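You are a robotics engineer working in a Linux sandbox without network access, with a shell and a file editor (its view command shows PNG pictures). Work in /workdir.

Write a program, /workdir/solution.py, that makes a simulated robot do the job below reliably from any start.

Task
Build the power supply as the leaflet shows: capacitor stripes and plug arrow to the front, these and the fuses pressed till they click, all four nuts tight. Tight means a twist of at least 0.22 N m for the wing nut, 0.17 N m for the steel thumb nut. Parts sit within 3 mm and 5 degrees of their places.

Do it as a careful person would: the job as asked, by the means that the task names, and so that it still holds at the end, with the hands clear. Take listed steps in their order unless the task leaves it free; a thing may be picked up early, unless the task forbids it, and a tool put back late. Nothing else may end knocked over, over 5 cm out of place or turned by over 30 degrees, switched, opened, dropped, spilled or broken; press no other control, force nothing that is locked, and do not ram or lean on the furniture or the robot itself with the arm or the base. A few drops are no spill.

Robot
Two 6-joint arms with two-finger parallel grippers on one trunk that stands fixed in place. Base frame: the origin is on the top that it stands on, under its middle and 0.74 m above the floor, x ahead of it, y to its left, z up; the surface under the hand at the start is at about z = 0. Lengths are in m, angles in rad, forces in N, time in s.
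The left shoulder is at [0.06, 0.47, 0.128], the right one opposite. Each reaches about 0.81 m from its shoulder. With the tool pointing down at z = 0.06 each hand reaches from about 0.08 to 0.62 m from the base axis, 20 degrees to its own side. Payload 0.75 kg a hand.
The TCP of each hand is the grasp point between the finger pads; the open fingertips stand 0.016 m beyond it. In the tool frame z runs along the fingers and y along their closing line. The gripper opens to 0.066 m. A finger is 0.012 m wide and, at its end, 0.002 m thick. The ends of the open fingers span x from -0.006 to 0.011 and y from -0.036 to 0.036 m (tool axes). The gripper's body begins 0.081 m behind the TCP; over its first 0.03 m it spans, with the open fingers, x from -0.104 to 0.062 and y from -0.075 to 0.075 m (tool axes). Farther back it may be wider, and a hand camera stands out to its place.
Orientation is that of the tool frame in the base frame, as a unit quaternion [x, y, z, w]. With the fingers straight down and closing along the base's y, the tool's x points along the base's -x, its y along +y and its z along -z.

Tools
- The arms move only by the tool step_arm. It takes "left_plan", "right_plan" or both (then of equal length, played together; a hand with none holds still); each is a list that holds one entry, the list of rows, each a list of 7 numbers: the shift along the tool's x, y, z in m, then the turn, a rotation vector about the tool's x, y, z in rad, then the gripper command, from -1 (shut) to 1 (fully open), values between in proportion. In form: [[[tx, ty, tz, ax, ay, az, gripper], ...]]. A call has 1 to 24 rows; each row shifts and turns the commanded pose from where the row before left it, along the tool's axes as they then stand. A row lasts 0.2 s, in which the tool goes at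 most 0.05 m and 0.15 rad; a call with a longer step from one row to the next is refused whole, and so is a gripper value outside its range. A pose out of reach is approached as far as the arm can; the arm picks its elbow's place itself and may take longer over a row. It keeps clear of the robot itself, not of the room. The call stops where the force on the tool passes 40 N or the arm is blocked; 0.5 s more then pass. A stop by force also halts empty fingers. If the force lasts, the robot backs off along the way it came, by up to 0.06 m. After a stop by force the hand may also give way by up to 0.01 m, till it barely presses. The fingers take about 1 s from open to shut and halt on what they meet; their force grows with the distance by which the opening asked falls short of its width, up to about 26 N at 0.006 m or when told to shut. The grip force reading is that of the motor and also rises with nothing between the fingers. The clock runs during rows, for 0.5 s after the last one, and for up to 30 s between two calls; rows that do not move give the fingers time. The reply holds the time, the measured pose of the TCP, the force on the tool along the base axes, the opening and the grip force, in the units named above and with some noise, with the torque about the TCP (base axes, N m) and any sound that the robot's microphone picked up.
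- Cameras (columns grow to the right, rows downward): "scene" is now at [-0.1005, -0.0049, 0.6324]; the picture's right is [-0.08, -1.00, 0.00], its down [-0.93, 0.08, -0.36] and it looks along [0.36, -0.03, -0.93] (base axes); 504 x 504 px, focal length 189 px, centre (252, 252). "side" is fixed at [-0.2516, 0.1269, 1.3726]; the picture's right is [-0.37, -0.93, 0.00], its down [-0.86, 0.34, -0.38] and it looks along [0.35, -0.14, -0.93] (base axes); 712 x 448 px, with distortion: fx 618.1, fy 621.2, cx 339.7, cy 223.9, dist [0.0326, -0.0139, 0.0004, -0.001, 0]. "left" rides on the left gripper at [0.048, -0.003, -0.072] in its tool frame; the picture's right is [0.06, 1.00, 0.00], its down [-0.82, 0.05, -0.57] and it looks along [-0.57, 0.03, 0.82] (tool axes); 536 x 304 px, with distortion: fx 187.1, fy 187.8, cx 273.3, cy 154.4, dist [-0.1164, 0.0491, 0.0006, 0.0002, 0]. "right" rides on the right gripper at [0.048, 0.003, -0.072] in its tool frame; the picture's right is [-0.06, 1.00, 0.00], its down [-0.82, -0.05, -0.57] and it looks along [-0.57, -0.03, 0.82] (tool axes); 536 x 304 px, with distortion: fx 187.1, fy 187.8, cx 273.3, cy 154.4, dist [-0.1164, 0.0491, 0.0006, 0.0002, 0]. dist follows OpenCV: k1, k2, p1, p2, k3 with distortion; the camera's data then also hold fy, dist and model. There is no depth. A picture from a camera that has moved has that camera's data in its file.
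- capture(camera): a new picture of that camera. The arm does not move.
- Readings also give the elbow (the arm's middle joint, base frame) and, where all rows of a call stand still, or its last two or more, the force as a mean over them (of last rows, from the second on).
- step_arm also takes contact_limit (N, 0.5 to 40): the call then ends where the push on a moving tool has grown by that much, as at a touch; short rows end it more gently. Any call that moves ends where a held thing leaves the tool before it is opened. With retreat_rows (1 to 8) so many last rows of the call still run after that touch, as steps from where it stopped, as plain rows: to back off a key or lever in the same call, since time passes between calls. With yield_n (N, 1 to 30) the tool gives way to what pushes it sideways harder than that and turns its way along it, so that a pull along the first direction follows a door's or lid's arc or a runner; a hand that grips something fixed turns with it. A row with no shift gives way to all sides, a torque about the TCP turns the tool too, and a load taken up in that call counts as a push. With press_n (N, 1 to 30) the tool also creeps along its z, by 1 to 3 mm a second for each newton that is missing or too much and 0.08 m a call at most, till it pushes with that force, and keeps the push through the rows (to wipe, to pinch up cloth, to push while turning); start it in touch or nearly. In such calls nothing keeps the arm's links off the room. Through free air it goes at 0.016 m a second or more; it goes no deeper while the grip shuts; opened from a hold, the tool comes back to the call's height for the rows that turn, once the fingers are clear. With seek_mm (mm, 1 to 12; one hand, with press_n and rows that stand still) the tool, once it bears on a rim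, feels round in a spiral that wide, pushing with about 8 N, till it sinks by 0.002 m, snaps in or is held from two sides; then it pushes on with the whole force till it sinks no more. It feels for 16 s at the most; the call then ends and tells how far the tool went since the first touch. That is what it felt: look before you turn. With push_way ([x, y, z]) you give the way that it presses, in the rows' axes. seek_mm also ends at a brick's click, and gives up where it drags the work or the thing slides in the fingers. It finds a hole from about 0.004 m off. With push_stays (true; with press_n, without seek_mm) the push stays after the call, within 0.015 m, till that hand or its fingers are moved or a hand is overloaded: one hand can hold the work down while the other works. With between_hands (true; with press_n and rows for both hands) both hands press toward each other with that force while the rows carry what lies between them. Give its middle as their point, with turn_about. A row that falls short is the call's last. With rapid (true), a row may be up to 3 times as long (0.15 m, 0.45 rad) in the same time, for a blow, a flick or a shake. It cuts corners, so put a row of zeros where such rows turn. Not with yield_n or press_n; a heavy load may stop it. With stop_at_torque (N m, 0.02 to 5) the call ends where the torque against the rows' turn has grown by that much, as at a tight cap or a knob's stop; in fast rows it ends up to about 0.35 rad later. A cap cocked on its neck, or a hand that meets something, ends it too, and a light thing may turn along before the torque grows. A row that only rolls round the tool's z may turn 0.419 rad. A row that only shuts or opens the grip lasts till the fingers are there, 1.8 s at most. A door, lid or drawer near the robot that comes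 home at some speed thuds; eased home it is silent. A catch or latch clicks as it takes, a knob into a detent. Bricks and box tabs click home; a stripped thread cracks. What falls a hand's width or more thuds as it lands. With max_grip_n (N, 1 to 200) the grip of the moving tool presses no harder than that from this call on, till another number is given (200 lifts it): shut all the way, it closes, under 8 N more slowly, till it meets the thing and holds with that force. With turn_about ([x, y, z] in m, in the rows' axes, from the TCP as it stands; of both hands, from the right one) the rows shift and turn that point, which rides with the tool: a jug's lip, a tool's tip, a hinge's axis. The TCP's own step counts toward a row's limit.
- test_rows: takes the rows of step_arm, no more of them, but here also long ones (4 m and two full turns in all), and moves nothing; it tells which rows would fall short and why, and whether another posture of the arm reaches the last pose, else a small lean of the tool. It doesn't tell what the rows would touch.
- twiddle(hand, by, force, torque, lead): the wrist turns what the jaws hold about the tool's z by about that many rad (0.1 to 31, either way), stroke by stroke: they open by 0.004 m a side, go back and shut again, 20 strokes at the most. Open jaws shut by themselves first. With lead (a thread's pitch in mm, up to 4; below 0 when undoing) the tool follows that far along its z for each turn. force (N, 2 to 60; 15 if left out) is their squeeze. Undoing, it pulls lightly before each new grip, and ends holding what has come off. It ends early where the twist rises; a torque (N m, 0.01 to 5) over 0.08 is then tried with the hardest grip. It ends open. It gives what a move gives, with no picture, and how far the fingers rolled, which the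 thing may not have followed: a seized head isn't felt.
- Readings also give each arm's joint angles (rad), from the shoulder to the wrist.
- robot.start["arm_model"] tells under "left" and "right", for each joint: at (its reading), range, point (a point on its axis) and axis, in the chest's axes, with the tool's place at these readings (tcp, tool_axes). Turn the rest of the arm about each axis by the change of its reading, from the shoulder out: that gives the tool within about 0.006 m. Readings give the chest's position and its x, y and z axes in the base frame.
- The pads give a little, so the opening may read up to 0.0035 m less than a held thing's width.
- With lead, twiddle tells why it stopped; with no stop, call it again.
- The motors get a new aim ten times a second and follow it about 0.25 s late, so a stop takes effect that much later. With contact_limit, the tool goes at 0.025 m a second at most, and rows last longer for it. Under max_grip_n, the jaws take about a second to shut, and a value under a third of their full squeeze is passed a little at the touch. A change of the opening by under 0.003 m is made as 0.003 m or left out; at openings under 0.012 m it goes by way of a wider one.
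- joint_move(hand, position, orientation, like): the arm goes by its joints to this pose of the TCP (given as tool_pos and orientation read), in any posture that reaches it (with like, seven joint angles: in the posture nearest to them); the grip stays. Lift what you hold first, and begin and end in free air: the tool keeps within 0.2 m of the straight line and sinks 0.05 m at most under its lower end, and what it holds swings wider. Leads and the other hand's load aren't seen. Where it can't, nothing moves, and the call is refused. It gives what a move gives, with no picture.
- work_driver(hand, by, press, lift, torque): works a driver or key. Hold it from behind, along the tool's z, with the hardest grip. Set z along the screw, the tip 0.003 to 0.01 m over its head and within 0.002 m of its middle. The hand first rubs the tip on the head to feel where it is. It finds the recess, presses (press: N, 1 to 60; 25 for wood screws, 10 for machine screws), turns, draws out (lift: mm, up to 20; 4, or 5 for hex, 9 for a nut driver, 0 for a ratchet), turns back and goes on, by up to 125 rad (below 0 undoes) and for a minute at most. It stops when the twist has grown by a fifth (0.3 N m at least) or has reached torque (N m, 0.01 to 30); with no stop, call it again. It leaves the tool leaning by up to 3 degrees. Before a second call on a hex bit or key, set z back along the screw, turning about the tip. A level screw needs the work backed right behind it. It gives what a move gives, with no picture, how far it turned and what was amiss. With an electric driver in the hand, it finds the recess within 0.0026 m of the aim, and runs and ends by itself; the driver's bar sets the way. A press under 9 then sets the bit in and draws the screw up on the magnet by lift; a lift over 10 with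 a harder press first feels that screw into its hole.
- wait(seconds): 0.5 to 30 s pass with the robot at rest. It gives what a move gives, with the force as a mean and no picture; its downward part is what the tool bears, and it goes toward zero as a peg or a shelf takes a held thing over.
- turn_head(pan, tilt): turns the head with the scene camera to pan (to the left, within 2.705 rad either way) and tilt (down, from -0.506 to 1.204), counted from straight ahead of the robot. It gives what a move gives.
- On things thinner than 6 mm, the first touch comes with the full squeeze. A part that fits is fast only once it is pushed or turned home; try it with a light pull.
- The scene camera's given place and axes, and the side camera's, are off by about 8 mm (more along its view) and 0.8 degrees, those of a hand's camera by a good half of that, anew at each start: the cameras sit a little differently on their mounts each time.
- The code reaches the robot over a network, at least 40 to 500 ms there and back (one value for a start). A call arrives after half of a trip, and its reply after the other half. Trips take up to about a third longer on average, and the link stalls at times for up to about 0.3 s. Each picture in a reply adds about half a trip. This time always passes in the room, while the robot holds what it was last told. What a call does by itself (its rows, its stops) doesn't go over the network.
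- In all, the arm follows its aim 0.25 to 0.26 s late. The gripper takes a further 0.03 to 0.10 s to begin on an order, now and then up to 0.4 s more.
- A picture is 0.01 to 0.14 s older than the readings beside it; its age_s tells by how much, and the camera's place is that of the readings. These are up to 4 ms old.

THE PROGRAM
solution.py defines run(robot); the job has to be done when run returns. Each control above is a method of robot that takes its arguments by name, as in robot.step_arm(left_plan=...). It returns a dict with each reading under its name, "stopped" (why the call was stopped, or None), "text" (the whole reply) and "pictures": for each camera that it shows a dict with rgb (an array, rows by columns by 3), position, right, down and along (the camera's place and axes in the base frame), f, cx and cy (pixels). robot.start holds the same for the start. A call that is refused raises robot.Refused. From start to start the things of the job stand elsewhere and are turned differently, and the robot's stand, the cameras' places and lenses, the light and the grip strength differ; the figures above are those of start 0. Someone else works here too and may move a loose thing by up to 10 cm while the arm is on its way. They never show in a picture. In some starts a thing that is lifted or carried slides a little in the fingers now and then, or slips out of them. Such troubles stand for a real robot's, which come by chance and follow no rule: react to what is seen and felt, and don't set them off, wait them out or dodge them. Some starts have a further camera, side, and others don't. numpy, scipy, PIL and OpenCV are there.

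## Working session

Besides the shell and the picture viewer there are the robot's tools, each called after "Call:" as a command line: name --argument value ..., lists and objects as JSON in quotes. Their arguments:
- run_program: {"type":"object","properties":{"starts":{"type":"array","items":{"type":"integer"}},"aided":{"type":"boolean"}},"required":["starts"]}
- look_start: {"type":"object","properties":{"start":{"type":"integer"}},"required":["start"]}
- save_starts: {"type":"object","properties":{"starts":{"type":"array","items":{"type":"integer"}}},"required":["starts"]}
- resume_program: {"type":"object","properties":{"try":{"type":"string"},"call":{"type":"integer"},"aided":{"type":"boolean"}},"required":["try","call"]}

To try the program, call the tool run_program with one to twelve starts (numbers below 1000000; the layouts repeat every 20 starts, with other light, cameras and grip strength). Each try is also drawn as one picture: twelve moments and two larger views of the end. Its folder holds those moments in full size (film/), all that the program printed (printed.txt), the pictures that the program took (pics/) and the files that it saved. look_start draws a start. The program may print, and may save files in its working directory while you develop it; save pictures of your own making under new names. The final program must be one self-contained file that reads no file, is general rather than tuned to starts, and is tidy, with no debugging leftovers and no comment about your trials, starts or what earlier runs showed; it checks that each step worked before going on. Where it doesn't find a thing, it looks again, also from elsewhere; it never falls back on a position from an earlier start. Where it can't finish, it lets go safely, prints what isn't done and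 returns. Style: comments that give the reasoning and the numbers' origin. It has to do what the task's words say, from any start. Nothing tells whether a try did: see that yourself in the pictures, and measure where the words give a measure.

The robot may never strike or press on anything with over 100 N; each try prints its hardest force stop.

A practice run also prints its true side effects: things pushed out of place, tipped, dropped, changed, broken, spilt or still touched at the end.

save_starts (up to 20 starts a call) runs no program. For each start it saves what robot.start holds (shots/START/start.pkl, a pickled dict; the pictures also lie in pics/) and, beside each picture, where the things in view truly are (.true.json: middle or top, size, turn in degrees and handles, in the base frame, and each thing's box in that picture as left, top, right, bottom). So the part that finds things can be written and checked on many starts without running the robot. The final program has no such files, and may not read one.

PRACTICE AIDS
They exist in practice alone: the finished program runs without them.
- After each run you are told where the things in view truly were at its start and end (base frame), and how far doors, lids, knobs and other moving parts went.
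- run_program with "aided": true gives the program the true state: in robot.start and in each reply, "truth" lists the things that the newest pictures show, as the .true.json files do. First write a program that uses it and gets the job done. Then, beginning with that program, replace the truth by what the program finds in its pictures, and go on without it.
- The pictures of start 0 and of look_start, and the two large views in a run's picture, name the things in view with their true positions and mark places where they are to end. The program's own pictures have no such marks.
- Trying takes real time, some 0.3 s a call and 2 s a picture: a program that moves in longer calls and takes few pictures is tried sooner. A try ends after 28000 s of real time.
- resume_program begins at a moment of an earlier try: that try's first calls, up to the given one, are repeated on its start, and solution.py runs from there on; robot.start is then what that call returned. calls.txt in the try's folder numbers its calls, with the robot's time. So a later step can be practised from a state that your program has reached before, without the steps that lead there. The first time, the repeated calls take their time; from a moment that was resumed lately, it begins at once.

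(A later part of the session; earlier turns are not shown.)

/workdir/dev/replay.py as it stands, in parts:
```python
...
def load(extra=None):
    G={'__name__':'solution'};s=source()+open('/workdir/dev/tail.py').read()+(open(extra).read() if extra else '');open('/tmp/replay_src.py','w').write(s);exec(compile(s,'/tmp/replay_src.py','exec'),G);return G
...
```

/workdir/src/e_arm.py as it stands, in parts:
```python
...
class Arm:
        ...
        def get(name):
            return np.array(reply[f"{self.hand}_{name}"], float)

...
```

View /workdir/runs/013_start5/film.png

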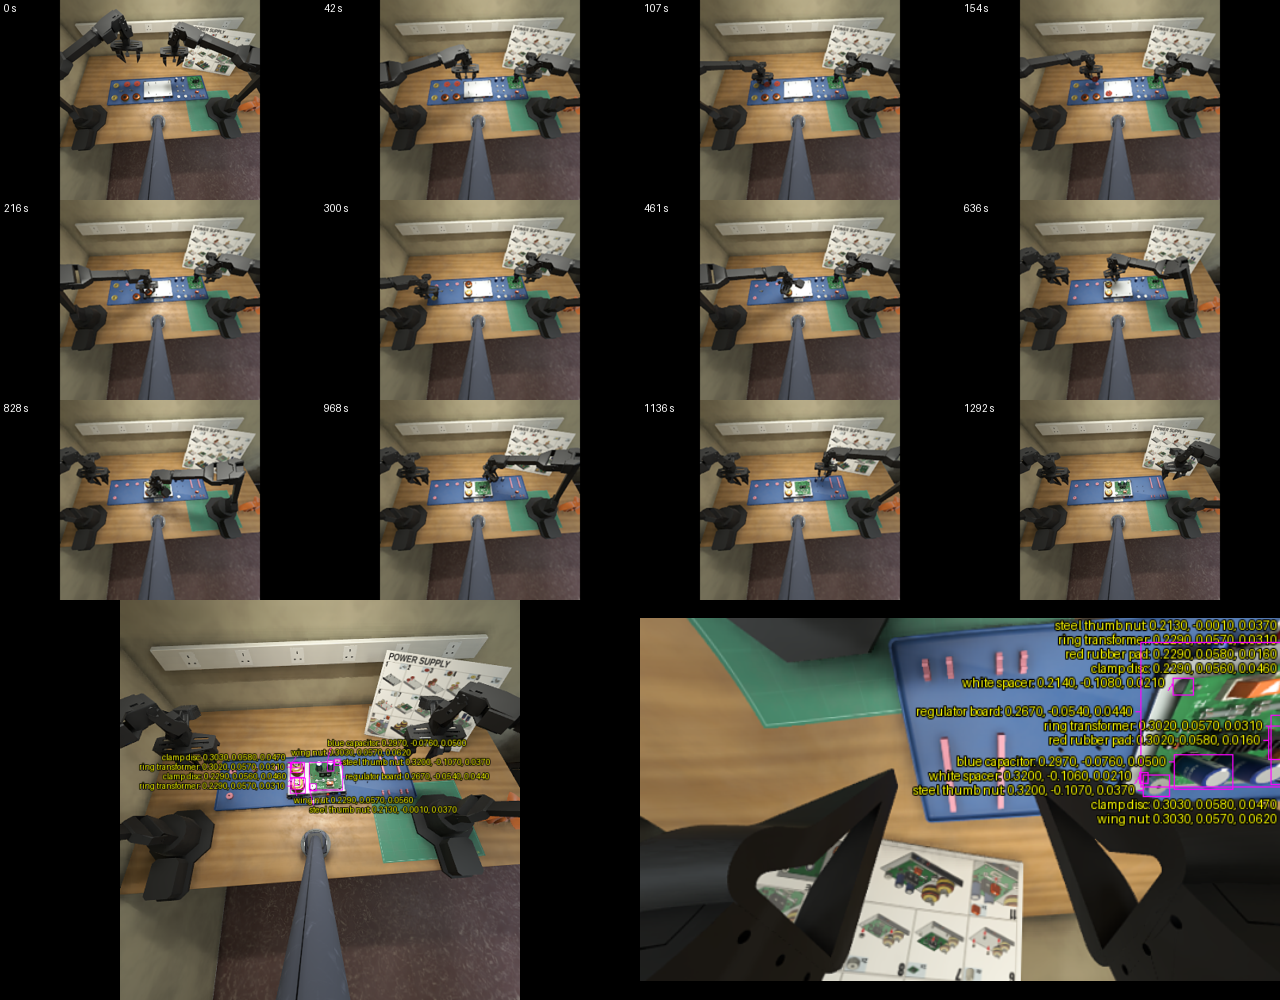

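```bash
cd /workdir && sed -n '123,207p' runs/013_start5/said.txt | cut -c1-170
```

```text
[215 324s] ===== wing nut
[218 330s] down wing nut [-0.12  0.23  0.37]
[220 332s] down wing nut [0.63 0.79 0.11]
[222 334s] shut 32.6 [-1.26 -0.5  18.86] [-0.17  0.61  2.58] 32.2
[223 334s] taken True [-1.37  0.05 18.84]
[225 337s] lifted True 32.6 [-1.37  0.06 18.78] [ 0.05 -0.14  0.21]
[228 343s] hold True 32.6 [-1.37  0.03 18.71] [0.09 0.06 0.03]
[229 345s] over wing nut [ 0.48  0.26 -0.19] [ 0.4 -1.   1.9]
[230 345s] hold (True, 'slid') 32.6 [-1.34  0.13 18.63] [-0.03  0.61 -0.34]
[231 347s] over wing nut [ 0.85 -0.03 -0.42] [-0.6  1.6  1.4]
[232 347s] hold True 32.6 [-1.29  0.13 18.75] [0.25 0.64 0.01]
[233 349s] nut 6.7 [ 0.2  -0.19  7.32] [-1.1  4.  -1.4] [-0.13 -0.01  0.01]
[234 350s] nut 3.7 [ 0.4  -0.04  5.99] [-0.7  2.3  5.9] [0.09 0.15 0.04]
[235 352s] nut 1.7 [ 0.39 -0.15  5.82] [-0.4  3.6 13.4] [ 0.24  0.05 -0.02]
[237 356s] roll 0 -1.99 [ 0.61 -0.04 -0.47] [1.5 0.7 0.4] 0.04 30.0
[241 361s]    seen False [ 0.13 -0.24 -0.56] 0.01
[243 365s] roll 1 -1.99 [-0.13  1.7   1.2 ] [ 2.4 -5.2 -0.2] 0.08 30.7
[247 369s]    seen False [ 0.13 -0.23 -0.56] -0.0
[249 374s] roll 2 -1.99 [-0.12  1.86  0.97] [-0.8  1.7 -1.5] 0.03 30.7
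[253 379s]    seen True [0.39 0.09 3.97] -0.12
[255 383s] roll 3 -1.99 [0.71 1.7  2.86] [ 1.1 -0.4 -1.4] 0.05 31.4
[259 388s]    seen True [0.29 0.16 3.67] -0.11
[261 392s] roll 4 -1.99 [0.52 1.72 0.17] [ 1.9 -3.1  0.5] 0.05 30.7
[265 398s]    seen True [0.19 0.13 3.29] -0.17
[267 401s] roll 5 -1.99 [0.29 1.78 2.53] [ 0.5 -1.6 -2.6] 0.02 31.4
[271 406s]    seen False [0.2  0.13 3.27] -0.16
[273 411s] roll 6 -1.99 [-0.43  2.07 -1.22] [ 0.6 -1.7 -0.8] 0.05 30.7
[277 415s]    seen True [0.19 0.15 1.89] -0.2
[279 420s] roll 7 -1.99 [-1.31  1.88  2.03] [ 0.2 -0.4  1. ] 0.07 32.6
[283 425s]    seen False [0.19 0.15 1.88] -0.22
[285 430s] roll 8 -1.99 [-1.05  1.89  1.54] [ 0.2 -1.2  3.5] 0.04 32.6
[289 435s]    seen False [0.2  0.16 1.88] -0.21
[291 440s] roll 9 -2.0 [-0.68  1.78  3.62] [-0.1  1.4 -0.1] 0.04 32.6
[295 444s]    seen False [0.21 0.17 1.87] -0.21
[297 450s] roll 10 -1.99 [-0.55  1.84  1.81] [-1.  -1.9 -0.1] 0.0 32.6
[301 455s]    seen False [0.22 0.17 1.87] -0.2
[303 458s]    >> stopped in row 6 (left hand): the torque grew by the amount asked; the commanded pose is now the measured one
[303 458s] roll 11 -0.62 [-1.12 -1.58  3.67] [ 1.4 -3.7  1.6] -0.14 32.2
[304 460s] tight -0.66 0.11 31.8
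[305 461s] tight -0.73 0.03 31.4
[306 462s] tight -0.8 -0.04 12.6
[307 464s] tight -0.85 0.03 12.6
[308 465s] tight -0.9 0.04 12.6
[309 466s] tight -0.96 0.05 12.6
[310 468s] tight -1.02 0.07 12.6
[311 469s] tight -1.08 0.08 12.6
[312 470s] tight -1.14 0.05 12.6
[313 472s] tight -1.21 0.08 12.6
[314 473s] tight -1.26 0.08 12.6
[315 474s] tight -1.32 0.07 12.6
[316 476s] tight -1.38 0.05 12.6
[317 477s] tight -1.44 0.05 12.6
[321 481s] released False [0. 0. 0.]
[321 481s] ===== wing nut
[325 491s] down wing nut [0.15 0.56 1.55]
[327 493s] down wing nut [-0.11 -0.04  1.04]
[329 495s] shut 30.7 [ 0.07 -1.25 17.51] [0.4  0.16 1.06] 32.1
[330 495s] taken True [-1.29 -0.19 17.36]
[332 498s] lifted True 30.7 [-1.29 -0.21 17.31] [ 0.02  0.05 -0.05]
[335 504s] hold True 30.7 [-1.31 -0.21 17.1 ] [-0.07  0.04  0.14]
[336 506s] over wing nut [-0.73 -0.43 -0.08] [ 0.6 -1.4  1.5]
[337 506s] hold (True, 'slid') 30.7 [-1.3  -0.23 16.73] [-0.95 -0.46  0.13]
[338 508s] over wing nut [-1.14 -0.86 -0.42] [-0.2 -0.1  1.6]
[339 508s] hold (True, 'slid') 30.7 [-1.26 -0.05 10.28] [ 3.16 -0.3  -0.3 ]
[340 511s] nut 6.7 [ 0.41 -1.13 10.1 ] [ 1.2 -2.6  2.3] [ 0.07  0.12 -0.03]
[341 513s] nut 3.7 [ 0.5  -1.39  8.09] [0.  0.8 8.1] [0.14 0.01 0.01]
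[342 515s] nut 1.7 [ 0.48 -1.55  6.78] [-1.3  1.1  8.4] [ 0.13  0.03 -0.03]
[344 517s]    >> stopped in row 4 (left hand): the torque grew by the amount asked; the commanded pose is now the measured one
[344 517s] roll 0 1.71 [-0.78 -1.44  5.52] [ 0.8 -1.3  2.9] -0.1 29.2
[345 518s] tight 1.69 0.08 29.2
[346 520s] tight 1.62 0.1 29.2
[347 521s] tight 1.56 0.06 29.2
[348 522s] tight 1.5 0.12 29.2
[349 524s] tight 1.44 0.1 29.2
[350 525s] tight 1.38 0.17 29.2
[351 526s] tight 1.33 0.11 29.2
[352 528s] tight 1.27 0.14 29.2
[353 529s] tight 1.21 0.17 29.2
[354 530s] tight 1.14 0.1 29.2
[355 532s] tight 1.09 0.17 29.2
[356 533s] tight 1.03 0.13 29.2
[357 534s] tight 0.96 0.15 29.2
[358 536s] tight 0.9 0.12 29.2
[362 540s] released None [0. 0. 0.]
[364 545s] ===== spacer
```

```bash
cd /workdir && sed -n '303,350p;397,422p;446,470p;494,520p' runs/013_start5/said.txt | cut -c1-150
```

```text
[506 725s] ===== thumb nut
[510 732s] down thumb nut [0.51 0.19 0.06]
[512 733s] down thumb nut [-0.45 -0.27  0.43]
[514 735s] shut 22.9 [ 0.3   0.3  18.21] [ 0.37 -0.59  2.75] 32.0
[515 735s] taken True [ 0.41  0.05 18.2 ]
[517 738s] lifted True 22.9 [ 0.4   0.05 18.12] [-0.    0.05 -0.  ]
[521 748s] hold True 22.9 [ 0.4   0.05 17.99] [-0.01  0.04 -0.  ]
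[522 750s] over thumb nut [ 0.46 -0.3  -1.12] [1.5 0.6 1.2]
[523 750s] hold (False, 'slid') 22.9 [ 0.4   0.05 17.98] [ 0.01  0.01 -0.  ]
[524 752s] over thumb nut [ 0.51 -0.92  0.35] [-0.1  1.2  0.8]
[525 752s] hold (False, 'slid') 22.9 [ 0.4   0.05 17.97] [-0.    0.01 -0.  ]
[526 754s] nut 8.2 [0.68 0.   8.16] [ 0.5 -0.1  1.9] [-0.14  0.04  0.04]
[527 755s] nut 5.2 [ 0.63 -0.28  5.11] [0.7 2.7 3.2] [-0.14  0.03  0.02]
[528 756s] nut 3.2 [ 0.53 -0.18  5.21] [-0.4 -1.9  3.9] [-0.14 -0.01 -0.03]
[530 760s] roll 0 1.99 [ 0.28 -0.04  4.54] [-2.7 -7.3  5.2] 0.04 22.9
[534 766s]    seen False [-0.04 -0.69  3.58] -1.56
[536 771s] roll 1 2.0 [0.18 0.27 0.94] [0.9 2.9 3.9] 0.03 21.8
[540 777s]    seen False [-0.04 -0.69  3.58] -1.54
[542 781s] roll 2 1.99 [ 0.85 -0.81  0.82] [1.8 3.2 0.2] 0.04 22.9
[546 787s]    seen False [-0.04 -0.7   3.58] -1.55
[548 792s] roll 3 1.99 [-0.82  1.1   2.89] [ 2.1  5.4 -0.7] 0.07 21.8
[552 797s]    seen False [-0.04 -0.7   3.58] -1.56
[554 802s] roll 4 1.98 [ 1.15 -1.34 -0.13] [ 0.1 -0.1  0.4] -0.01 22.6
[558 808s]    seen False [-0.04 -0.7   3.58] -1.55
[560 812s] roll 5 1.99 [-0.86  0.67  1.29] [1.6 5.6 0.6] 0.05 21.8
[564 818s]    seen False [-0.04 -0.7   3.58] -1.56
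[566 823s] roll 6 1.99 [-0.34  0.39  2.84] [-1.7 -0.1 -2.6] 0.04 22.6
[570 829s]    seen False [-0.04 -0.71  3.58] -1.56
[572 834s] roll 7 1.98 [-0.75  0.87  2.08] [1.3 2.2 0.7] 0.12 21.8
[576 839s]    seen False [-0.03 -0.71  3.58] -1.57
[578 842s]    >> stopped in row 3 (right hand): the torque grew by the amount asked; the commanded pose is now the measured one
[578 842s] roll 8 -2.33 [4.27 0.8  2.14] [ 1.4  4.  -1.6] -0.19 21.8
[579 844s] tight -2.31 0.1 21.5
[580 845s] tight -2.26 0.22 21.5
[581 846s] tight -2.2 0.22 21.5
[582 848s] tight -2.13 0.11 21.1
[583 849s] tight -2.04 -0.14 18.9
[584 850s] tight -1.99 -0.1 18.5
[585 852s] tight -1.93 -0.13 17.8
[586 853s] tight -1.91 0.27 18.1
[587 854s] tight -1.85 0.3 17.8
[588 856s] tight -1.75 0.03 16.6
[589 857s] tight -1.7 0.05 15.5
[590 858s] tight -1.65 0.05 14.4
[591 860s] tight -1.59 0.12 13.7
[592 861s] tight -1.53 0.11 12.9
[596 865s] released False [0. 0. 0.]
[596 865s] ===== thumb nut
[687 1009s] ===== fuse
[691 1019s] down fuse [-1.09 -0.2   0.98]
[693 1021s] down fuse [ 0.59 -1.06 -0.31]
[695 1023s] shut 5.2 [ 1.2  -0.19 12.94] [1.59 0.21 1.14] 32.2
[696 1023s] taken True [ 1.46  0.44 12.94]
[698 1026s] lifted True 5.2 [ 1.46  0.45 12.93] [-0.01 -0.07  2.24]
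[702 1034s] hold (True, 'slid') 5.2 [ 1.42  0.42 19.13] [ 0.13  1.08 -0.11]
[703 1036s] over fuse [-1.58  0.47  0.15] [2.5 6.7 0.2]
[704 1036s] hold (True, 'slid') 5.2 [ 1.42  0.36 20.64] [ 0.18  3.66 -0.64]
[705 1038s] over fuse [-0.81 -0.18 -0.19] [ 3.8  5.9 -0.3]
[706 1038s] hold True 5.2 [ 1.43  0.34 20.76] [ 0.17  0.42 -0.06]
[707 1040s] in 7 [-0.16  1.04  8.49] [2.2 3.3 0.4]
[708 1042s] in 4 [-0.59 -0.02  3.56] [0.3 0.4 2.7]
[709 1043s] in 1 [ 0.72 -0.32  0.68] [-0.2  0.7  1.8]
[710 1045s] push 5 [ 0.41 -0.09 -1.34] [-2.03 -4.34  4.52]
[712 1047s] push 10 [ 0.43 -0.36 -3.08] [ 2.15  3.06 10.03]
[714 1048s]    >> heard: snap
[714 1048s] push 15 [ 0.43 -0.07 -6.99] [ 1.43  2.12 15.64]
[716 1050s] push 20 [ 0.72  0.27 -8.24] [ 1.48  2.61 23.46]
[721 1055s] released True [ 0.03 -0.29  0.08]
[725 1061s] tips 0 [0.57 0.81 3.61] [1.69 2.49 9.28]
[726 1062s] tips 10 [0.49 0.7  3.78] [ 2.24  4.03 13.56]
[727 1064s] tips 18 [0.54 0.83 3.63] [-0.53 -0.77 17.17]
[728 1066s] tips 26 [0.61 0.62 3.63] [ 1.71  4.51 30.56]
[731 1069s] end True [ 0.47 -0.37  0.32]
[731 1069s] ===== fuse
[775 1128s] ===== capacitor
[780 1139s] down capacitor [1.39 0.26 0.5 ]
[782 1142s] down capacitor [ 0.99  0.77 -0.11]
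[784 1144s] shut 23.7 [ 0.52 -0.65 38.5 ] [0.91 0.46 2.65] 32.2
[785 1144s] taken True [ 0.52 -0.16 38.53]
[787 1146s] lifted True 23.7 [ 0.52 -0.16 38.57] [ 0.08  0.1  -0.09]
[790 1151s] hold True 23.7 [ 0.52 -0.15 38.69] [-0.02 -0.09  0.01]
[791 1153s] over capacitor [-0.82 -0.02 -0.22] [-0.3  0.1  1.4]
[792 1153s] hold True 23.7 [ 0.52 -0.15 38.67] [ 0.04  0.14 -0.01]
[793 1155s] over capacitor [-0.53 -0.31  0.11] [0.  0.6 1.4]
[794 1155s] hold True 23.7 [ 0.52 -0.15 38.74] [0.   0.09 0.  ]
[795 1157s] in 5 [-0.2   0.45  4.97] [-0.4  0.5  1.4]
[796 1158s] in 2 [-0.04 -0.01  1.48] [0.6 1.2 1.8]
[797 1159s] push 5 [0.4  0.66 1.2 ] [-0.03  0.52  8.47]
[799 1161s] push 10 [0.34 0.55 1.11] [ 1.21  1.78 13.01]
[801 1163s] push 15 [0.3  0.45 1.08] [ 0.34  0.67 16.79]
[803 1164s] push 20 [0.23 0.46 0.8 ] [ 1.37  1.87 20.01]
[808 1170s] released True [-0.01 -0.09  0.17]
[812 1177s] tips 0 [ 0.19 -0.03  1.58] [-2.19 -4.16 -0.15]
[813 1178s] tips 10 [-0.01 -0.06  1.36] [3.69 5.85 6.68]
[814 1179s] tips 18 [-0.36 -0.34  1.16] [ 2.04  3.4  13.52]
[815 1181s]    >> heard: snap
[815 1181s] tips 26 [-0.18  0.12  0.18] [-1.03 -2.39 22.78]
[818 1184s] end True [-0.25 -0.05  0.08]
[818 1184s] ===== capacitor
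[859 1235s] ===== plug
[862 1242s] down plug [-0.04  0.36  0.69]
[864 1244s] down plug [-0.12  0.38  0.14]
[866 1246s] shut 22.9 [ 1.44  0.06 25.54] [0.   0.37 2.1 ] 31.7
[867 1246s] taken True [ 1.37 -0.06 25.58]
[869 1248s] lifted True 22.9 [ 1.37 -0.06 25.63] [ 0.02 -0.04 -0.15]
[872 1253s] hold True 22.9 [ 1.37 -0.06 25.57] [ 0.02  0.06 -0.  ]
[873 1255s] over plug [ 0.11 -0.24 -0.74] [-0.5  1.1  2.5]
[874 1255s] hold True 22.9 [ 1.37 -0.06 25.66] [-0.02  0.09  0.06]
[875 1257s] over plug [1.11 0.46 0.95] [0.5 0.8 0.5]
[876 1257s] hold True 22.9 [ 1.38 -0.07 25.76] [0.01 0.09 0.01]
[877 1259s] in 7 [0.06 0.3  7.19] [-0.6 -0.7  3. ]
[878 1260s] in 4 [0.1  0.05 5.54] [-0.4 -1.4  4.8]
[879 1262s] in 1 [-0.01  0.01  5.16] [-0.3 -2.9  8.7]
[880 1263s] push 5 [0.1  0.08 5.15] [-0.83 -1.32  8.  ]
[882 1265s] push 10 [0.1  0.07 4.98] [-0.51 -0.67  9.18]
[884 1267s] push 15 [0.27 0.24 3.23] [-1.1  -1.4  15.59]
[886 1269s]    >> heard: snap
[886 1269s] push 20 [0.32 0.21 0.05] [ 1.95  4.54 16.05]
[891 1274s] released True [0.06 0.11 0.06]
[895 1280s] tips 0 [ 0.6  -0.42  0.22] [1.28 1.61 7.94]
[896 1282s] tips 10 [ 0.7  -0.3   0.24] [ 0.16  1.03 10.8 ]
[897 1283s] tips 18 [ 0.66 -0.38  0.11] [ 0.16 -0.6  17.18]
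[898 1285s] tips 26 [ 0.71 -0.68 -0.07] [ 0.51 -1.   30.79]
[901 1288s] end True [0.11 0.03 0.02]
```

```bash
cd /workdir && export OMP_NUM_THREADS=1 && cat > /tmp/t1.py <<'E'
import pickle,sys,numpy as np
s,L=pickle.load(open(f'/workdir/runs/{sys.argv[1]}/log.pkl','rb'))
a,b=int(sys.argv[2]),int(sys.argv[3]);name=sys.argv[4];first=True
for i in range(a,b+1):
    n,k,o=L[i-1]
    if o.get('truth'):
        T=[t for t in o['truth'] if name in t['name']]
        if first and T:print(T[0]);first=False
        print(i,[(t['centre'],t.get('turn',t.get('yaw')),t['tilt']) for t in T])
E
python3 /tmp/t1.py 013_start5 232 322 "wing nut"; grep -n "tight\|roll\|=====" runs/013_start3/said.txt | cut -c1-110 | sed -n '7,62p'
```

```text
{'name': 'wing nut', 'centre': [0.268, 0.277, 0.014], 'size': [0.034, 0.013, 0.017], 'yaw': -78.0, 'tilt': 0, 'foot_top_z': [0.005, 0.022]}
232 [([0.268, 0.277, 0.014], -78.0, 0), ([0.23, 0.057, 0.067], 0.0, 0)]
233 [([0.268, 0.277, 0.014], -78.0, 0), ([0.229, 0.057, 0.064], 0.0, 1)]
234 [([0.268, 0.277, 0.014], -78.0, 0), ([0.229, 0.057, 0.062], 0.0, 0)]
235 [([0.268, 0.277, 0.014], -78.0, 0), ([0.229, 0.057, 0.062], 0.0, 0)]
236 [([0.268, 0.277, 0.014], -78.0, 0), ([0.229, 0.057, 0.062], 0.0, 0)]
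237 [([0.268, 0.277, 0.014], -78.0, 0), ([0.229, 0.057, 0.062], 92.0, 0)]
238 [([0.268, 0.277, 0.014], -78.0, 0), ([0.229, 0.057, 0.062], 92.0, 0)]
239 [([0.268, 0.277, 0.014], -78.0, 0), ([0.229, 0.057, 0.062], 92.0, 0)]
240 [([0.268, 0.277, 0.014], -78.0, 0), ([0.229, 0.057, 0.062], 92.0, 0)]
241 [([0.268, 0.277, 0.014], -78.0, 0), ([0.229, 0.057, 0.062], 92.0, 0)]
242 [([0.268, 0.277, 0.014], -78.0, 0), ([0.229, 0.057, 0.062], 92.0, 0)]
243 [([0.268, 0.277, 0.014], -78.0, 0), ([0.229, 0.057, 0.061], -87.0, 0)]
244 [([0.268, 0.277, 0.014], -78.0, 0), ([0.229, 0.057, 0.061], -87.0, 0)]
245 [([0.268, 0.277, 0.014], -78.0, 0), ([0.229, 0.057, 0.061], -87.0, 0)]
246 [([0.268, 0.277, 0.014], -78.0, 0), ([0.229, 0.057, 0.061], -87.0, 0)]
247 [([0.268, 0.277, 0.014], -78.0, 0), ([0.229, 0.057, 0.061], -87.0, 0)]
248 [([0.268, 0.277, 0.014], -78.0, 0), ([0.229, 0.057, 0.061], -87.0, 0)]
249 [([0.268, 0.277, 0.014], -78.0, 0), ([0.229, 0.057, 0.061], 93.0, 0)]
250 [([0.268, 0.277, 0.014], -78.0, 0), ([0.229, 0.057, 0.061], 93.0, 0)]
251 [([0.268, 0.277, 0.014], -78.0, 0), ([0.229, 0.057, 0.061], 93.0, 0)]
252 [([0.268, 0.277, 0.014], -78.0, 0), ([0.229, 0.057, 0.061], 93.0, 0)]
253 [([0.268, 0.277, 0.014], -78.0, 0), ([0.229, 0.057, 0.061], 93.0, 0)]
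254 [([0.268, 0.277, 0.014], -78.0, 0), ([0.229, 0.057, 0.061], 93.0, 0)]
255 [([0.268, 0.277, 0.014], -78.0, 0), ([0.23, 0.057, 0.061], -87.0, 0)]
256 [([0.268, 0.277, 0.014], -78.0, 0), ([0.229, 0.057, 0.06], -88.0, 0)]
257 [([0.268, 0.277, 0.014], -78.0, 0), ([0.229, 0.057, 0.06], -88.0, 0)]
258 [([0.268, 0.277, 0.014], -78.0, 0), ([0.229, 0.057, 0.06], -88.0, 0)]
259 [([0.268, 0.277, 0.014], -78.0, 0), ([0.229, 0.057, 0.06], -88.0, 0)]
260 [([0.268, 0.277, 0.014], -78.0, 0), ([0.229, 0.057, 0.06], -88.0, 0)]
261 [([0.268, 0.277, 0.014], -78.0, 0), ([0.229, 0.058, 0.06], 93.0, 0)]
262 [([0.268, 0.277, 0.014], -78.0, 0), ([0.229, 0.057, 0.06], 93.0, 0)]
263 [([0.268, 0.277, 0.014], -78.0, 0), ([0.229, 0.057, 0.06], 93.0, 0)]
264 [([0.268, 0.277, 0.014], -78.0, 0), ([0.229, 0.057, 0.06], 93.0, 0)]
265 [([0.268, 0.277, 0.014], -78.0, 0), ([0.229, 0.057, 0.06], 93.0, 0)]
266 [([0.268, 0.277, 0.014], -78.0, 0), ([0.229, 0.057, 0.061], 93.0, 0)]
267 [([0.268, 0.277, 0.014], -78.0, 0), ([0.229, 0.058, 0.061], -88.0, 1)]
268 [([0.268, 0.277, 0.014], -78.0, 0), ([0.228, 0.058, 0.059], -88.0, 0)]
269 [([0.268, 0.277, 0.014], -78.0, 0), ([0.228, 0.058, 0.059], -88.0, 0)]
270 [([0.268, 0.277, 0.014], -78.0, 0), ([0.228, 0.058, 0.059], -88.0, 0)]
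271 [([0.268, 0.277, 0.014], -78.0, 0), ([0.228, 0.058, 0.059], -88.0, 0)]
272 [([0.268, 0.277, 0.014], -78.0, 0), ([0.228, 0.058, 0.059], -89.0, 0)]
273 [([0.268, 0.277, 0.014], -78.0, 0), ([0.228, 0.058, 0.059], 91.0, 0)]
274 [([0.268, 0.277, 0.014], -78.0, 0), ([0.228, 0.058, 0.059], 91.0, 0)]
275 [([0.268, 0.277, 0.014], -78.0, 0), ([0.228, 0.058, 0.059], 91.0, 0)]
276 [([0.268, 0.277, 0.014], -78.0, 0), ([0.228, 0.058, 0.059], 91.0, 0)]
277 [([0.268, 0.277, 0.014], -78.0, 0), ([0.228, 0.058, 0.059], 91.0, 0)]
278 [([0.268, 0.277, 0.014], -78.0, 0), ([0.228, 0.058, 0.059], 90.0, 0)]
279 [([0.268, 0.277, 0.014], -78.0, 0), ([0.228, 0.058, 0.058], -88.0, 0)]
280 [([0.268, 0.277, 0.014], -78.0, 0), ([0.228, 0.058, 0.058], -88.0, 0)]
281 [([0.268, 0.277, 0.014], -78.0, 0), ([0.228, 0.058, 0.058], -88.0, 0)]
282 [([0.268, 0.277, 0.014], -78.0, 0), ([0.228, 0.058, 0.058], -88.0, 0)]
283 [([0.268, 0.277, 0.014], -78.0, 0), ([0.228, 0.058, 0.058], -88.0, 0)]
284 [([0.268, 0.277, 0.014], -78.0, 0), ([0.228, 0.058, 0.058], -89.0, 0)]
285 [([0.268, 0.277, 0.014], -78.0, 0), ([0.228, 0.058, 0.058], 92.0, 0)]
286 [([0.268, 0.277, 0.014], -78.0, 0), ([0.228, 0.058, 0.058], 91.0, 0)]
287 [([0.268, 0.277, 0.014], -78.0, 0), ([0.228, 0.058, 0.058], 91.0, 0)]
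288 [([0.268, 0.277, 0.014], -78.0, 0), ([0.228, 0.058, 0.058], 91.0, 0)]
289 [([0.268, 0.277, 0.014], -78.0, 0), ([0.228, 0.058, 0.058], 91.0, 0)]
290 [([0.268, 0.277, 0.014], -78.0, 0), ([0.228, 0.058, 0.058], 91.0, 0)]
291 [([0.268, 0.277, 0.014], -78.0, 0), ([0.228, 0.058, 0.057], -89.0, 0)]
292 [([0.268, 0.277, 0.014], -78.0, 0), ([0.228, 0.058, 0.057], -89.0, 0)]
293 [([0.268, 0.277, 0.014], -78.0, 0), ([0.228, 0.058, 0.057], -89.0, 0)]
294 [([0.268, 0.277, 0.014], -78.0, 0), ([0.228, 0.058, 0.057], -89.0, 0)]
295 [([0.268, 0.277, 0.014], -78.0, 0), ([0.228, 0.058, 0.057], -89.0, 0)]
296 [([0.268, 0.277, 0.014], -78.0, 0), ([0.228, 0.058, 0.057], -89.0, 0)]
297 [([0.268, 0.277, 0.014], -78.0, 0), ([0.228, 0.058, 0.057], 92.0, 0)]
298 [([0.268, 0.277, 0.014], -78.0, 0), ([0.228, 0.058, 0.057], 91.0, 0)]
299 [([0.268, 0.277, 0.014], -78.0, 0), ([0.228, 0.058, 0.057], 91.0, 0)]
300 [([0.268, 0.277, 0.014], -78.0, 0), ([0.228, 0.058, 0.057], 91.0, 0)]
301 [([0.268, 0.277, 0.014], -78.0, 0), ([0.228, 0.058, 0.057], 91.0, 0)]
302 [([0.268, 0.277, 0.014], -78.0, 0), ([0.228, 0.057, 0.057], 89.0, 0)]
303 [([0.268, 0.277, 0.014], -78.0, 0), ([0.228, 0.057, 0.056], 0.0, 0)]
304 [([0.268, 0.277, 0.014], -78.0, 0), ([0.228, 0.057, 0.056], 0.0, 0)]
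305 [([0.268, 0.277, 0.014], -78.0, 0), ([0.228, 0.057, 0.056], 0.0, 0)]
306 [([0.268, 0.277, 0.014], -78.0, 0), ([0.228, 0.057, 0.057], 38.0, 0)]
307 [([0.268, 0.277, 0.014], -78.0, 0), ([0.228, 0.057, 0.057], 36.0, 0)]
308 [([0.268, 0.277, 0.014], -78.0, 0), ([0.228, 0.057, 0.056], 32.0, 0)]
309 [([0.268, 0.277, 0.014], -78.0, 0), ([0.229, 0.057, 0.056], 29.0, 0)]
310 [([0.268, 0.277, 0.014], -78.0, 0), ([0.229, 0.057, 0.056], 26.0, 0)]
311 [([0.268, 0.277, 0.014], -78.0, 0), ([0.229, 0.057, 0.056], 22.0, 0)]
312 [([0.268, 0.277, 0.014], -78.0, 0), ([0.229, 0.057, 0.056], 19.0, 0)]
313 [([0.268, 0.277, 0.014], -78.0, 0), ([0.229, 0.057, 0.057], 43.0, 0)]
314 [([0.268, 0.277, 0.014], -78.0, 0), ([0.229, 0.057, 0.057], 40.0, 0)]
315 [([0.268, 0.277, 0.014], -78.0, 0), ([0.229, 0.057, 0.057], 37.0, 0)]
316 [([0.268, 0.277, 0.014], -78.0, 0), ([0.229, 0.057, 0.056], 34.0, 0)]
317 [([0.268, 0.277, 0.014], -78.0, 0), ([0.229, 0.057, 0.056], 30.0, 0)]
318 [([0.268, 0.277, 0.014], -78.0, 0), ([0.229, 0.057, 0.056], 30.0, 0)]
319 [([0.268, 0.277, 0.014], -78.0, 0), ([0.229, 0.057, 0.056], 30.0, 0)]
320 [([0.268, 0.277, 0.014], -78.0, 0), ([0.229, 0.057, 0.056], 30.0, 0)]
321 [([0.268, 0.277, 0.014], -78.0, 0), ([0.229, 0.057, 0.056], 30.0, 0)]
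322 [([0.268, 0.277, 0.014], -78.0, 0), ([0.229, 0.057, 0.056], 30.0, 0)]
154:[255 392s] ===== wing nut
168:[277 424s] roll 0 -1.99 [0.22 0.19 5.1 ] [-1.7  2.1  8.2] 0.06 32.3
170:[283 434s] roll 1 -1.99 [0.44 0.41 1.78] [ 3.  -5.  -0.8] 0.0 30.7
172:[289 445s] roll 2 -1.99 [-0.09  0.27  1.25] [-2.7  5.6  0.5] 0.01 31.0
174:[295 455s] roll 3 -1.99 [0.16 0.84 1.82] [ 2.1 -5.2 -5.2] 0.01 31.4
176:[301 464s] roll 4 -1.99 [0.28 0.84 0.72] [-1.2  4.8 -1. ] 0.04 31.0
178:[307 474s] roll 5 -1.99 [-0.05  0.62  1.94] [ 1.  -3.3 -2. ] 0.03 31.7
180:[313 483s] roll 6 -1.99 [ 0.19  0.94 -0.25] [-1.   0.4 -0.8] 0.01 31.0
182:[319 492s] roll 7 -1.99 [-0.43  0.78  2.57] [ 1.3 -1.7 -1.9] 0.02 32.3
184:[325 502s] roll 8 -1.99 [-0.7   0.86  1.69] [-1.8  5.3 -0.4] 0.06 32.3
186:[331 511s] roll 9 -1.99 [0.2  0.82 1.89] [ 2.7 -5.6 -5.5] 0.03 32.3
188:[337 522s] roll 10 -1.99 [-0.8   0.6   1.35] [-1.7  6.8  0.1] 0.06 32.3
191:[343 531s] roll 11 -0.53 [-0.27  0.5   2.22] [ 1.4 -2.2  2. ] -0.17 32.3
192:[344 532s] tight -0.54 0.24 32.3
193:[345 534s] tight -0.6 0.24 32.3
194:[346 535s] tight -0.65 0.28 32.3
195:[347 536s] tight -0.71 0.33 32.3
196:[348 538s] tight -0.77 0.37 32.3
197:[349 539s] tight -0.83 0.37 32.3
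198:[350 541s] tight -0.9 0.27 32.3
199:[351 542s] tight -0.98 0.07 31.4
200:[352 544s] tight -1.03 0.17 31.7
201:[353 545s] tight -1.1 0.11 31.0
202:[354 546s] tight -1.17 -0.02 30.4
203:[355 548s] tight -1.23 -0.02 12.5
204:[356 549s] tight -1.29 0.06 12.5
205:[357 551s] tight -1.35 0.06 12.5
207:[361 555s] ===== wing nut
221:[383 590s] roll 0 -1.99 [-0.26  0.77  3.96] [-0.8  1.1  6.1] 0.03 32.3
223:[389 598s] roll 1 -1.99 [-0.19  2.35  1.87] [ 2.6 -5.7 -0.3] 0.02 31.0
225:[395 608s] roll 2 -1.98 [-0.43  2.16  1.16] [-1.8  2.6  1.7] 0.06 31.4
227:[401 618s] roll 3 -1.99 [0.37 2.47 0.8 ] [ 4.9 -8.6 -1.1] 0.04 31.4
229:[407 628s] roll 4 -1.99 [-1.28  1.95 -0.16] [-1.9  2.4 -0.3] 0.07 31.0
231:[413 637s] roll 5 -1.99 [-0.41  2.29  1.92] [ 2.6 -6.4 -1.9] 0.03 32.3
233:[419 646s] roll 6 -1.99 [-1.34  2.07  1.59] [-3.1  5.8  2.3] 0.06 32.3
235:[425 656s] roll 7 -1.99 [-0.36  2.24  1.19] [ 3.1 -4.4 -0.3] 0.07 32.3
237:[431 665s] roll 8 -1.99 [-0.35  2.18  1.11] [-2.6  5.2 -0.3] 0.03 32.3
239:[437 676s] roll 9 -1.99 [-0.39  2.38  1.51] [ 5.  -6.2  0.9] 0.04 32.3
241:[443 685s] roll 10 -1.99 [-0.1   2.38  1.82] [-4.1  5.6 -0.1] 0.06 32.3
244:[449 694s] roll 11 -0.77 [-0.23  2.05  2.11] [0.5 1.4 0. ] -0.19 32.3
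245:[450 696s] tight -0.78 0.21 32.3
246:[451 697s] tight -0.84 0.24 32.3
247:[452 698s] tight -0.89 0.31 32.3
248:[453 700s] tight -0.94 0.3 32.3
249:[454 701s] tight -1.02 0.15 31.4
250:[455 702s] tight -1.12 -0.15 4.3
251:[456 704s] tight -1.17 -0.18 3.6
252:[457 705s] tight -1.23 -0.17 2.6
253:[458 707s] tight -1.29 -0.13 2.6
254:[459 708s] tight -1.35 -0.07 2.6
255:[460 710s] tight -1.4 -0.05 2.3
256:[461 711s] tight -1.46 0.04 2.3
257:[462 712s] tight -1.52 0.01 2.3
258:[463 714s] tight -1.57 0.06 2.3
260:[469 726s] ===== spacer
280:[497 763s] ===== spacer
```

```bash
cd /workdir && export OMP_NUM_THREADS=1 && cat > /tmp/t1.py <<'E'
import pickle,sys,numpy as np
s,L=pickle.load(open(f'/workdir/runs/{sys.argv[1]}/log.pkl','rb'))
a,b=int(sys.argv[2]),int(sys.argv[3]);name=sys.argv[4];h='left' if 'wing' in name else 'right'
for i in range(a,min(b,len(L))+1):
    n,k,o=L[i-1]
    if o.get('truth') and n!='capture':
        p=np.array(o[h+'_tool_pos'])
        T=[t for t in o['truth'] if name in t['name'] and np.linalg.norm(p[:2]-t['centre'][:2])<.04]
        print(i,*[(np.round(np.array(t['centre'])*1e3).astype(int).tolist(),t['yaw'],t['tilt']) for t in T],'j6',round(np.degrees(o[h+'_joint angles'][6]),1),o[h+'_torque'],o[h+'_contact_force'],o[h+'_grip_width'],o[h+'_gripper_force'])
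E
python3 /tmp/t1.py 013_start3 342 360 "wing nut";python3 /tmp/t1.py 013_start3 448 458 "wing nut"; python3 /tmp/t1.py 013_start5 302 315 "wing nut"; python3 /tmp/t1.py 013_start5 577 594 "thumb nut"
```

```text
342 ([228, 58, 57], 87.0, 0) j6 65.2 [0.04, -0.12, -0.03] [1.9, -2.0, 0.0] 0.0323 33.1
343 ([228, 58, 56], -6.0, 0) j6 -30.6 [0.1, 0.09, -0.17] [1.4, -2.2, 2.0] 0.0323 33.1
344 ([228, 58, 56], -7.0, 0) j6 -30.8 [-0.05, 0.13, 0.24] [0.2, 1.0, -0.3] 0.0323 32.7
345 ([228, 58, 56], -10.0, 0) j6 -34.2 [-0.08, 0.13, 0.24] [-1.7, 1.1, 0.7] 0.0323 33.1
346 ([228, 58, 56], -13.0, 0) j6 -37.4 [-0.04, 0.03, 0.28] [-0.5, 1.0, 0.2] 0.0323 32.9
347 ([228, 58, 56], -16.0, 0) j6 -40.8 [-0.09, 0.0, 0.33] [-0.9, 1.5, 1.1] 0.0323 33.2
348 ([228, 58, 56], -18.0, 0) j6 -44.2 [-0.1, -0.06, 0.37] [-0.5, 1.0, 0.1] 0.0323 32.8
349 ([228, 58, 56], -20.0, 0) j6 -47.7 [0.14, 0.01, 0.37] [0.1, -2.1, 1.1] 0.0323 33.2
350 ([228, 58, 56], -20.0, 0) j6 -51.5 [-0.09, -0.12, 0.27] [-1.1, 1.3, 0.4] 0.0323 32.9
351 ([228, 58, 56], -20.0, 0) j6 -56.4 [-0.11, -0.01, 0.07] [-1.2, 2.1, 0.4] 0.0314 33.0
352 ([228, 58, 56], -20.0, 0) j6 -59.0 [0.1, -0.04, 0.17] [-1.0, 0.5, 0.5] 0.0317 33.0
353 ([228, 58, 56], -20.0, 0) j6 -62.8 [0.08, -0.05, 0.11] [-0.8, -1.8, -0.6] 0.031 32.6
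354 ([228, 58, 56], -20.0, 0) j6 -67.0 [0.05, -0.02, -0.02] [-0.3, -1.0, 0.1] 0.0304 32.8
355 ([228, 58, 56], 14.0, 0) j6 -70.7 [-0.12, 0.01, -0.02] [-0.8, 0.4, -0.3] 0.0125 33.2
356 ([228, 58, 57], 39.0, 0) j6 -73.8 [-0.12, -0.03, 0.06] [-1.4, -0.4, -0.1] 0.0125 32.9
357 ([228, 58, 57], 36.0, 0) j6 -77.1 [-0.1, -0.06, 0.06] [-0.7, 1.3, -0.2] 0.0125 33.2
359 ([228, 58, 57], 36.0, 0) j6 -77.4 [-0.07, -0.01, 0.0] [-0.1, 1.1, 0.0] 0.0413 0.1
360 ([228, 58, 57], 36.0, 0) j6 -75.8 [-0.14, -0.01, 0.02] [0.0, -1.6, -3.3] 0.0413 0.1
448 ([303, 58, 57], 98.0, 0) j6 64.9 [0.03, -0.09, 0.06] [1.6, -2.1, -1.4] 0.0323 33.0
449 ([303, 58, 56], -6.0, 0) j6 -44.1 [0.01, 0.08, -0.19] [0.5, 1.4, 0.0] 0.0323 33.2
450 ([303, 58, 56], -6.0, 0) j6 -44.6 [-0.09, -0.15, 0.21] [-1.4, 2.5, -0.5] 0.0323 33.0
451 ([303, 58, 56], -9.0, 0) j6 -47.9 [-0.07, -0.11, 0.24] [-1.9, 2.1, -0.2] 0.0323 33.0
452 ([303, 58, 56], -12.0, 0) j6 -50.9 [0.03, 0.11, 0.31] [-1.1, 1.5, 0.2] 0.0323 32.9
453 ([303, 58, 56], -14.0, 0) j6 -54.1 [0.01, 0.13, 0.3] [-0.7, 0.0, 0.6] 0.0323 33.0
454 ([303, 58, 56], -14.0, 0) j6 -58.4 [-0.09, 0.04, 0.15] [-1.4, 2.3, 0.1] 0.0314 33.4
455 ([302, 57, 56], 34.0, 0) j6 -64.0 [0.02, -0.08, -0.15] [0.5, 6.0, 6.5] 0.0043 32.9
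456 ([302, 57, 57], 36.0, 0) j6 -67.0 [0.27, 0.0, -0.18] [2.0, 3.9, 8.1] 0.0036 33.5
457 ([302, 57, 57], 41.0, 0) j6 -70.6 [0.24, 0.01, -0.17] [0.7, 3.2, 7.8] 0.0026 33.3
458 ([302, 57, 57], 41.0, 0) j6 -73.8 [0.26, -0.02, -0.13] [1.0, 4.7, 7.2] 0.0026 32.6
302 ([228, 57, 57], 89.0, 0) j6 65.2 [-0.12, 0.06, 0.01] [-1.7, 6.0, 1.0] 0.0326 31.7
303 ([228, 57, 56], 0.0, 0) j6 -35.8 [0.07, 0.21, -0.14] [1.4, -3.7, 1.6] 0.0322 32.2
304 ([228, 57, 56], 0.0, 0) j6 -37.6 [-0.09, -0.1, 0.11] [-0.5, 0.4, -0.4] 0.0318 31.7
305 ([228, 57, 56], 0.0, 0) j6 -41.7 [-0.08, -0.06, 0.03] [-0.2, 0.2, 0.1] 0.0314 32.1
306 ([228, 57, 57], 38.0, 0) j6 -45.6 [0.16, 0.08, -0.04] [1.0, 0.2, 0.7] 0.0126 32.1
307 ([228, 57, 57], 36.0, 0) j6 -48.4 [0.02, -0.01, 0.03] [-0.9, 3.5, 0.4] 0.0126 32.3
308 ([228, 57, 56], 32.0, 0) j6 -51.6 [0.14, 0.02, 0.04] [-0.5, 0.9, 4.3] 0.0126 32.3
309 ([229, 57, 56], 29.0, 0) j6 -55.1 [0.05, 0.0, 0.05] [-1.0, 2.8, 3.0] 0.0126 32.2
310 ([229, 57, 56], 26.0, 0) j6 -58.5 [0.06, 0.0, 0.07] [-1.4, 1.9, 3.2] 0.0126 32.3
311 ([229, 57, 56], 22.0, 0) j6 -61.8 [0.03, 0.02, 0.08] [-1.5, 2.1, 3.0] 0.0126 32.1
312 ([229, 57, 56], 19.0, 0) j6 -65.2 [0.14, 0.05, 0.05] [-0.5, -0.8, 5.3] 0.0126 32.0
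313 ([229, 57, 57], 43.0, 0) j6 -69.1 [0.07, 0.04, 0.08] [-0.8, 0.7, 2.9] 0.0126 32.0
314 ([229, 57, 57], 40.0, 0) j6 -72.2 [0.08, 0.01, 0.08] [0.1, 1.1, 5.3] 0.0126 31.8
315 ([229, 57, 57], 37.0, 0) j6 -75.4 [0.14, 0.06, 0.07] [-1.1, 0.3, 6.4] 0.0126 32.2
577 ([213, -2, 37], 138.0, 0) j6 -155.7 [0.1, 0.08, 0.03] [-1.5, -3.6, 0.5] 0.0226 32.5
578 ([213, -2, 37], 121.0, 0) j6 -133.6 [-0.23, 0.02, -0.19] [1.4, 4.0, -1.6] 0.0218 32.0
579 ([212, -2, 37], 121.0, 0) j6 -132.3 [0.1, 0.0, 0.1] [0.5, -0.4, -4.9] 0.0215 32.4
580 ([212, -2, 37], 120.0, 0) j6 -129.6 [0.02, -0.1, 0.22] [1.5, 2.5, 0.2] 0.0215 31.8
581 ([212, -2, 37], 120.0, 0) j6 -126.2 [0.09, -0.12, 0.22] [1.7, 0.7, -5.7] 0.0215 32.4
582 ([212, -2, 37], 120.0, 0) j6 -122.2 [0.06, -0.07, 0.11] [3.0, 3.5, -1.7] 0.0211 31.6
583 ([212, -2, 37], 120.0, 0) j6 -117.0 [0.16, -0.06, -0.14] [1.8, 0.4, -4.7] 0.0189 32.2
584 ([212, -2, 37], 120.0, 0) j6 -114.1 [0.06, -0.02, -0.1] [2.7, 0.0, -0.1] 0.0185 32.0
585 ([212, -2, 37], 120.0, 0) j6 -110.5 [0.12, 0.01, -0.13] [3.6, -0.7, 2.5] 0.0178 31.8
586 ([212, -2, 37], 120.0, 0) j6 -109.6 [0.13, 0.03, 0.27] [4.3, 0.1, 4.5] 0.0181 31.9
587 ([212, -2, 37], 120.0, 0) j6 -106.2 [0.33, 0.01, 0.3] [3.5, -1.8, 2.1] 0.0178 32.2
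588 ([212, -2, 37], 118.0, 0) j6 -100.5 [0.15, -0.03, 0.03] [2.1, -3.8, -1.7] 0.0166 32.1
589 ([212, -2, 37], 118.0, 0) j6 -97.4 [0.08, -0.01, 0.05] [0.6, -6.1, 7.0] 0.0155 32.1
590 ([212, -2, 37], 118.0, 0) j6 -94.6 [0.03, -0.03, 0.05] [0.6, -5.9, 3.9] 0.0144 31.9
591 ([212, -2, 37], 118.0, 0) j6 -91.0 [-0.07, 0.06, 0.12] [2.6, -5.4, 7.3] 0.0137 32.2
592 ([212, -2, 37], 118.0, 0) j6 -87.5 [-0.09, 0.0, 0.11] [2.0, -7.3, 6.0] 0.0129 31.6
594 ([212, -2, 37], 118.0, 0) j6 -86.7 [-0.08, -0.01, 0.06] [-0.9, -2.5, 0.3] 0.0307 0.0
```

```bash
cd /workdir && export OMP_NUM_THREADS=1; grep -n "torque grew" runs/013_start{3,5}/said.txt | cut -c1-60; for r in 3 5; do for n in $(grep "right hand): the torque grew" runs/013_start$r/said.txt | sed 's/^\[\([0-9]*\).*/\1/'); do [ $n != 578 ] && { grep "^\[$n .*roll" runs/013_start$r/said.txt; python3 /tmp/t1.py 013_start$r $((n-1)) $((n+10)) "thumb nut"; }; done; done
```

```text
runs/013_start3/said.txt:190:[343 531s]    >> stopped in row
runs/013_start3/said.txt:243:[449 694s]    >> stopped in row
runs/013_start3/said.txt:390:[688 1048s]    >> stopped in ro
runs/013_start3/said.txt:437:[779 1194s]    >> stopped in ro
runs/013_start5/said.txt:159:[303 458s]    >> stopped in row
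runs/013_start5/said.txt:190:[344 517s]    >> stopped in row
runs/013_start5/said.txt:333:[578 842s]    >> stopped in row
runs/013_start5/said.txt:380:[669 986s]    >> stopped in row
[688 1048s] roll 8 -2.32 [3.34 1.09 2.07] [-0.1  1.5  0.7] -0.17 21.8
687 ([212, -2, 37], 146.0, 0) j6 -155.1 [-0.17, 0.05, 0.01] [1.4, 3.3, 0.8] 0.0224 32.8
688 ([212, -2, 37], 133.0, 0) j6 -132.8 [0.03, 0.03, -0.17] [-0.1, 1.5, 0.7] 0.0218 32.8
689 ([212, -2, 37], 133.0, 0) j6 -132.6 [-0.24, -0.09, 0.2] [0.4, 1.1, 2.5] 0.0218 33.0
690 ([212, -2, 37], 130.0, 0) j6 -129.3 [-0.08, -0.06, 0.2] [0.8, 0.1, 2.8] 0.0218 32.6
691 ([212, -2, 37], 128.0, 0) j6 -125.9 [-0.12, -0.01, 0.28] [2.4, 1.4, 1.4] 0.0218 32.5
692 ([212, -2, 37], 126.0, 0) j6 -122.6 [-0.12, 0.04, 0.23] [1.6, 1.3, 2.3] 0.0218 32.5
693 ([212, -2, 37], 124.0, 0) j6 -119.5 [-0.1, 0.01, 0.28] [1.3, 1.3, 2.0] 0.0218 33.3
694 ([212, -2, 37], 122.0, 0) j6 -115.8 [-0.13, 0.03, 0.3] [1.8, 0.6, 3.7] 0.0218 32.8
695 ([212, -2, 37], 121.0, 0) j6 -112.5 [0.05, -0.01, 0.31] [0.7, -2.6, 5.1] 0.0218 32.7
696 ([212, -2, 37], 121.0, 0) j6 -108.3 [0.03, -0.02, 0.15] [2.1, -1.0, 1.3] 0.0215 32.8
697 ([212, -2, 37], 121.0, 0) j6 -104.3 [-0.03, 0.0, 0.14] [1.3, -1.0, 1.5] 0.0211 32.6
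698 ([212, -2, 37], 121.0, 0) j6 -100.9 [0.14, -0.03, 0.07] [1.3, -2.0, -0.6] 0.0205 33.3
[779 1194s] roll 8 -2.26 [ 2.05 -0.29  2.39] [1.1 1.4 1.1] -0.28 21.8
778 ([318, -108, 37], 127.0, 0) j6 -155.1 [-0.14, -0.04, -0.08] [0.9, 1.8, 0.4] 0.0224 33.1
779 ([318, -108, 37], 112.0, 0) j6 -129.6 [-0.04, 0.12, -0.28] [1.1, 1.4, 1.1] 0.0218 32.7
780 ([318, -108, 37], 112.0, 0) j6 -129.4 [0.08, -0.03, 0.2] [-0.5, -0.8, -1.1] 0.0218 33.1
781 ([318, -108, 37], 110.0, 0) j6 -126.1 [0.1, -0.08, 0.29] [-0.5, -1.2, -0.5] 0.0218 32.7
782 ([318, -108, 37], 107.0, 0) j6 -122.8 [0.06, -0.04, 0.26] [-1.3, -0.5, -0.1] 0.0218 33.3
783 ([318, -108, 37], 106.0, 0) j6 -119.6 [0.06, 0.02, 0.28] [-1.0, -0.9, -0.3] 0.0218 33.1
784 ([318, -108, 37], 103.0, 0) j6 -116.0 [0.22, -0.04, 0.32] [-0.5, -1.5, -0.2] 0.0218 32.9
785 ([318, -108, 37], 102.0, 0) j6 -112.9 [0.08, 0.05, 0.31] [0.6, -0.3, 1.3] 0.0221 33.3
786 ([318, -108, 37], 102.0, 0) j6 -109.0 [0.29, -0.09, 0.33] [0.3, -2.8, -0.4] 0.0221 33.4
787 ([318, -108, 37], 102.0, 0) j6 -104.6 [0.16, -0.1, 0.09] [0.4, -1.8, 0.6] 0.0218 33.1
788 ([318, -108, 37], 101.0, 0) j6 -100.5 [0.11, -0.09, 0.04] [-0.5, -3.8, 0.5] 0.0215 33.2
789 ([318, -108, 37], 101.0, 0) j6 -97.6 [0.0, -0.01, 0.08] [1.4, -1.7, 5.6] 0.0211 33.4
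[669 986s] roll 8 -1.92 [ 2.34 -0.9   3.05] [-0.8  0.5 -0.9] -0.15 21.8
668 ([319, -108, 37], 150.0, 0) j6 -155.0 [-0.15, 0.01, -0.02] [2.1, 3.4, 1.4] 0.0229 32.1
669 ([319, -108, 37], 123.0, 0) j6 -109.8 [-0.05, -0.03, -0.15] [-0.8, 0.5, -0.9] 0.0218 31.8
670 ([319, -108, 37], 123.0, 0) j6 -109.4 [-0.02, -0.05, 0.19] [0.6, 0.7, -0.8] 0.0218 31.8
671 ([319, -108, 37], 123.0, 0) j6 -106.1 [-0.04, -0.02, 0.21] [-1.5, -1.5, -0.9] 0.0218 32.2
672 ([319, -108, 37], 122.0, 0) j6 -102.3 [0.03, -0.15, 0.21] [-0.3, -2.9, -0.2] 0.0218 31.9
673 ([319, -108, 37], 122.0, 0) j6 -99.2 [0.06, -0.13, 0.23] [-0.9, -1.4, -0.1] 0.0218 32.3
674 ([319, -108, 37], 122.0, 0) j6 -94.9 [-0.02, 0.01, 0.09] [0.7, -0.4, -0.6] 0.0215 32.5
675 ([319, -107, 37], 122.0, 0) j6 -90.9 [0.02, 0.0, -0.02] [0.6, -4.8, 3.0] 0.0178 32.2
676 ([319, -107, 37], 122.0, 0) j6 -89.4 [0.04, -0.01, 0.3] [-0.1, -5.5, 3.8] 0.0178 32.4
677 ([319, -107, 37], 120.0, 0) j6 -86.2 [0.02, -0.02, 0.33] [-0.6, -3.6, 2.9] 0.0178 31.4
678 ([319, -107, 37], 119.0, 0) j6 -80.5 [0.11, -0.01, 0.07] [-2.3, -6.3, 4.0] 0.0163 32.1
679 ([319, -107, 37], 119.0, 0) j6 -77.5 [-0.04, -0.08, 0.11] [-2.1, -7.7, 3.3] 0.0152 32.6
```

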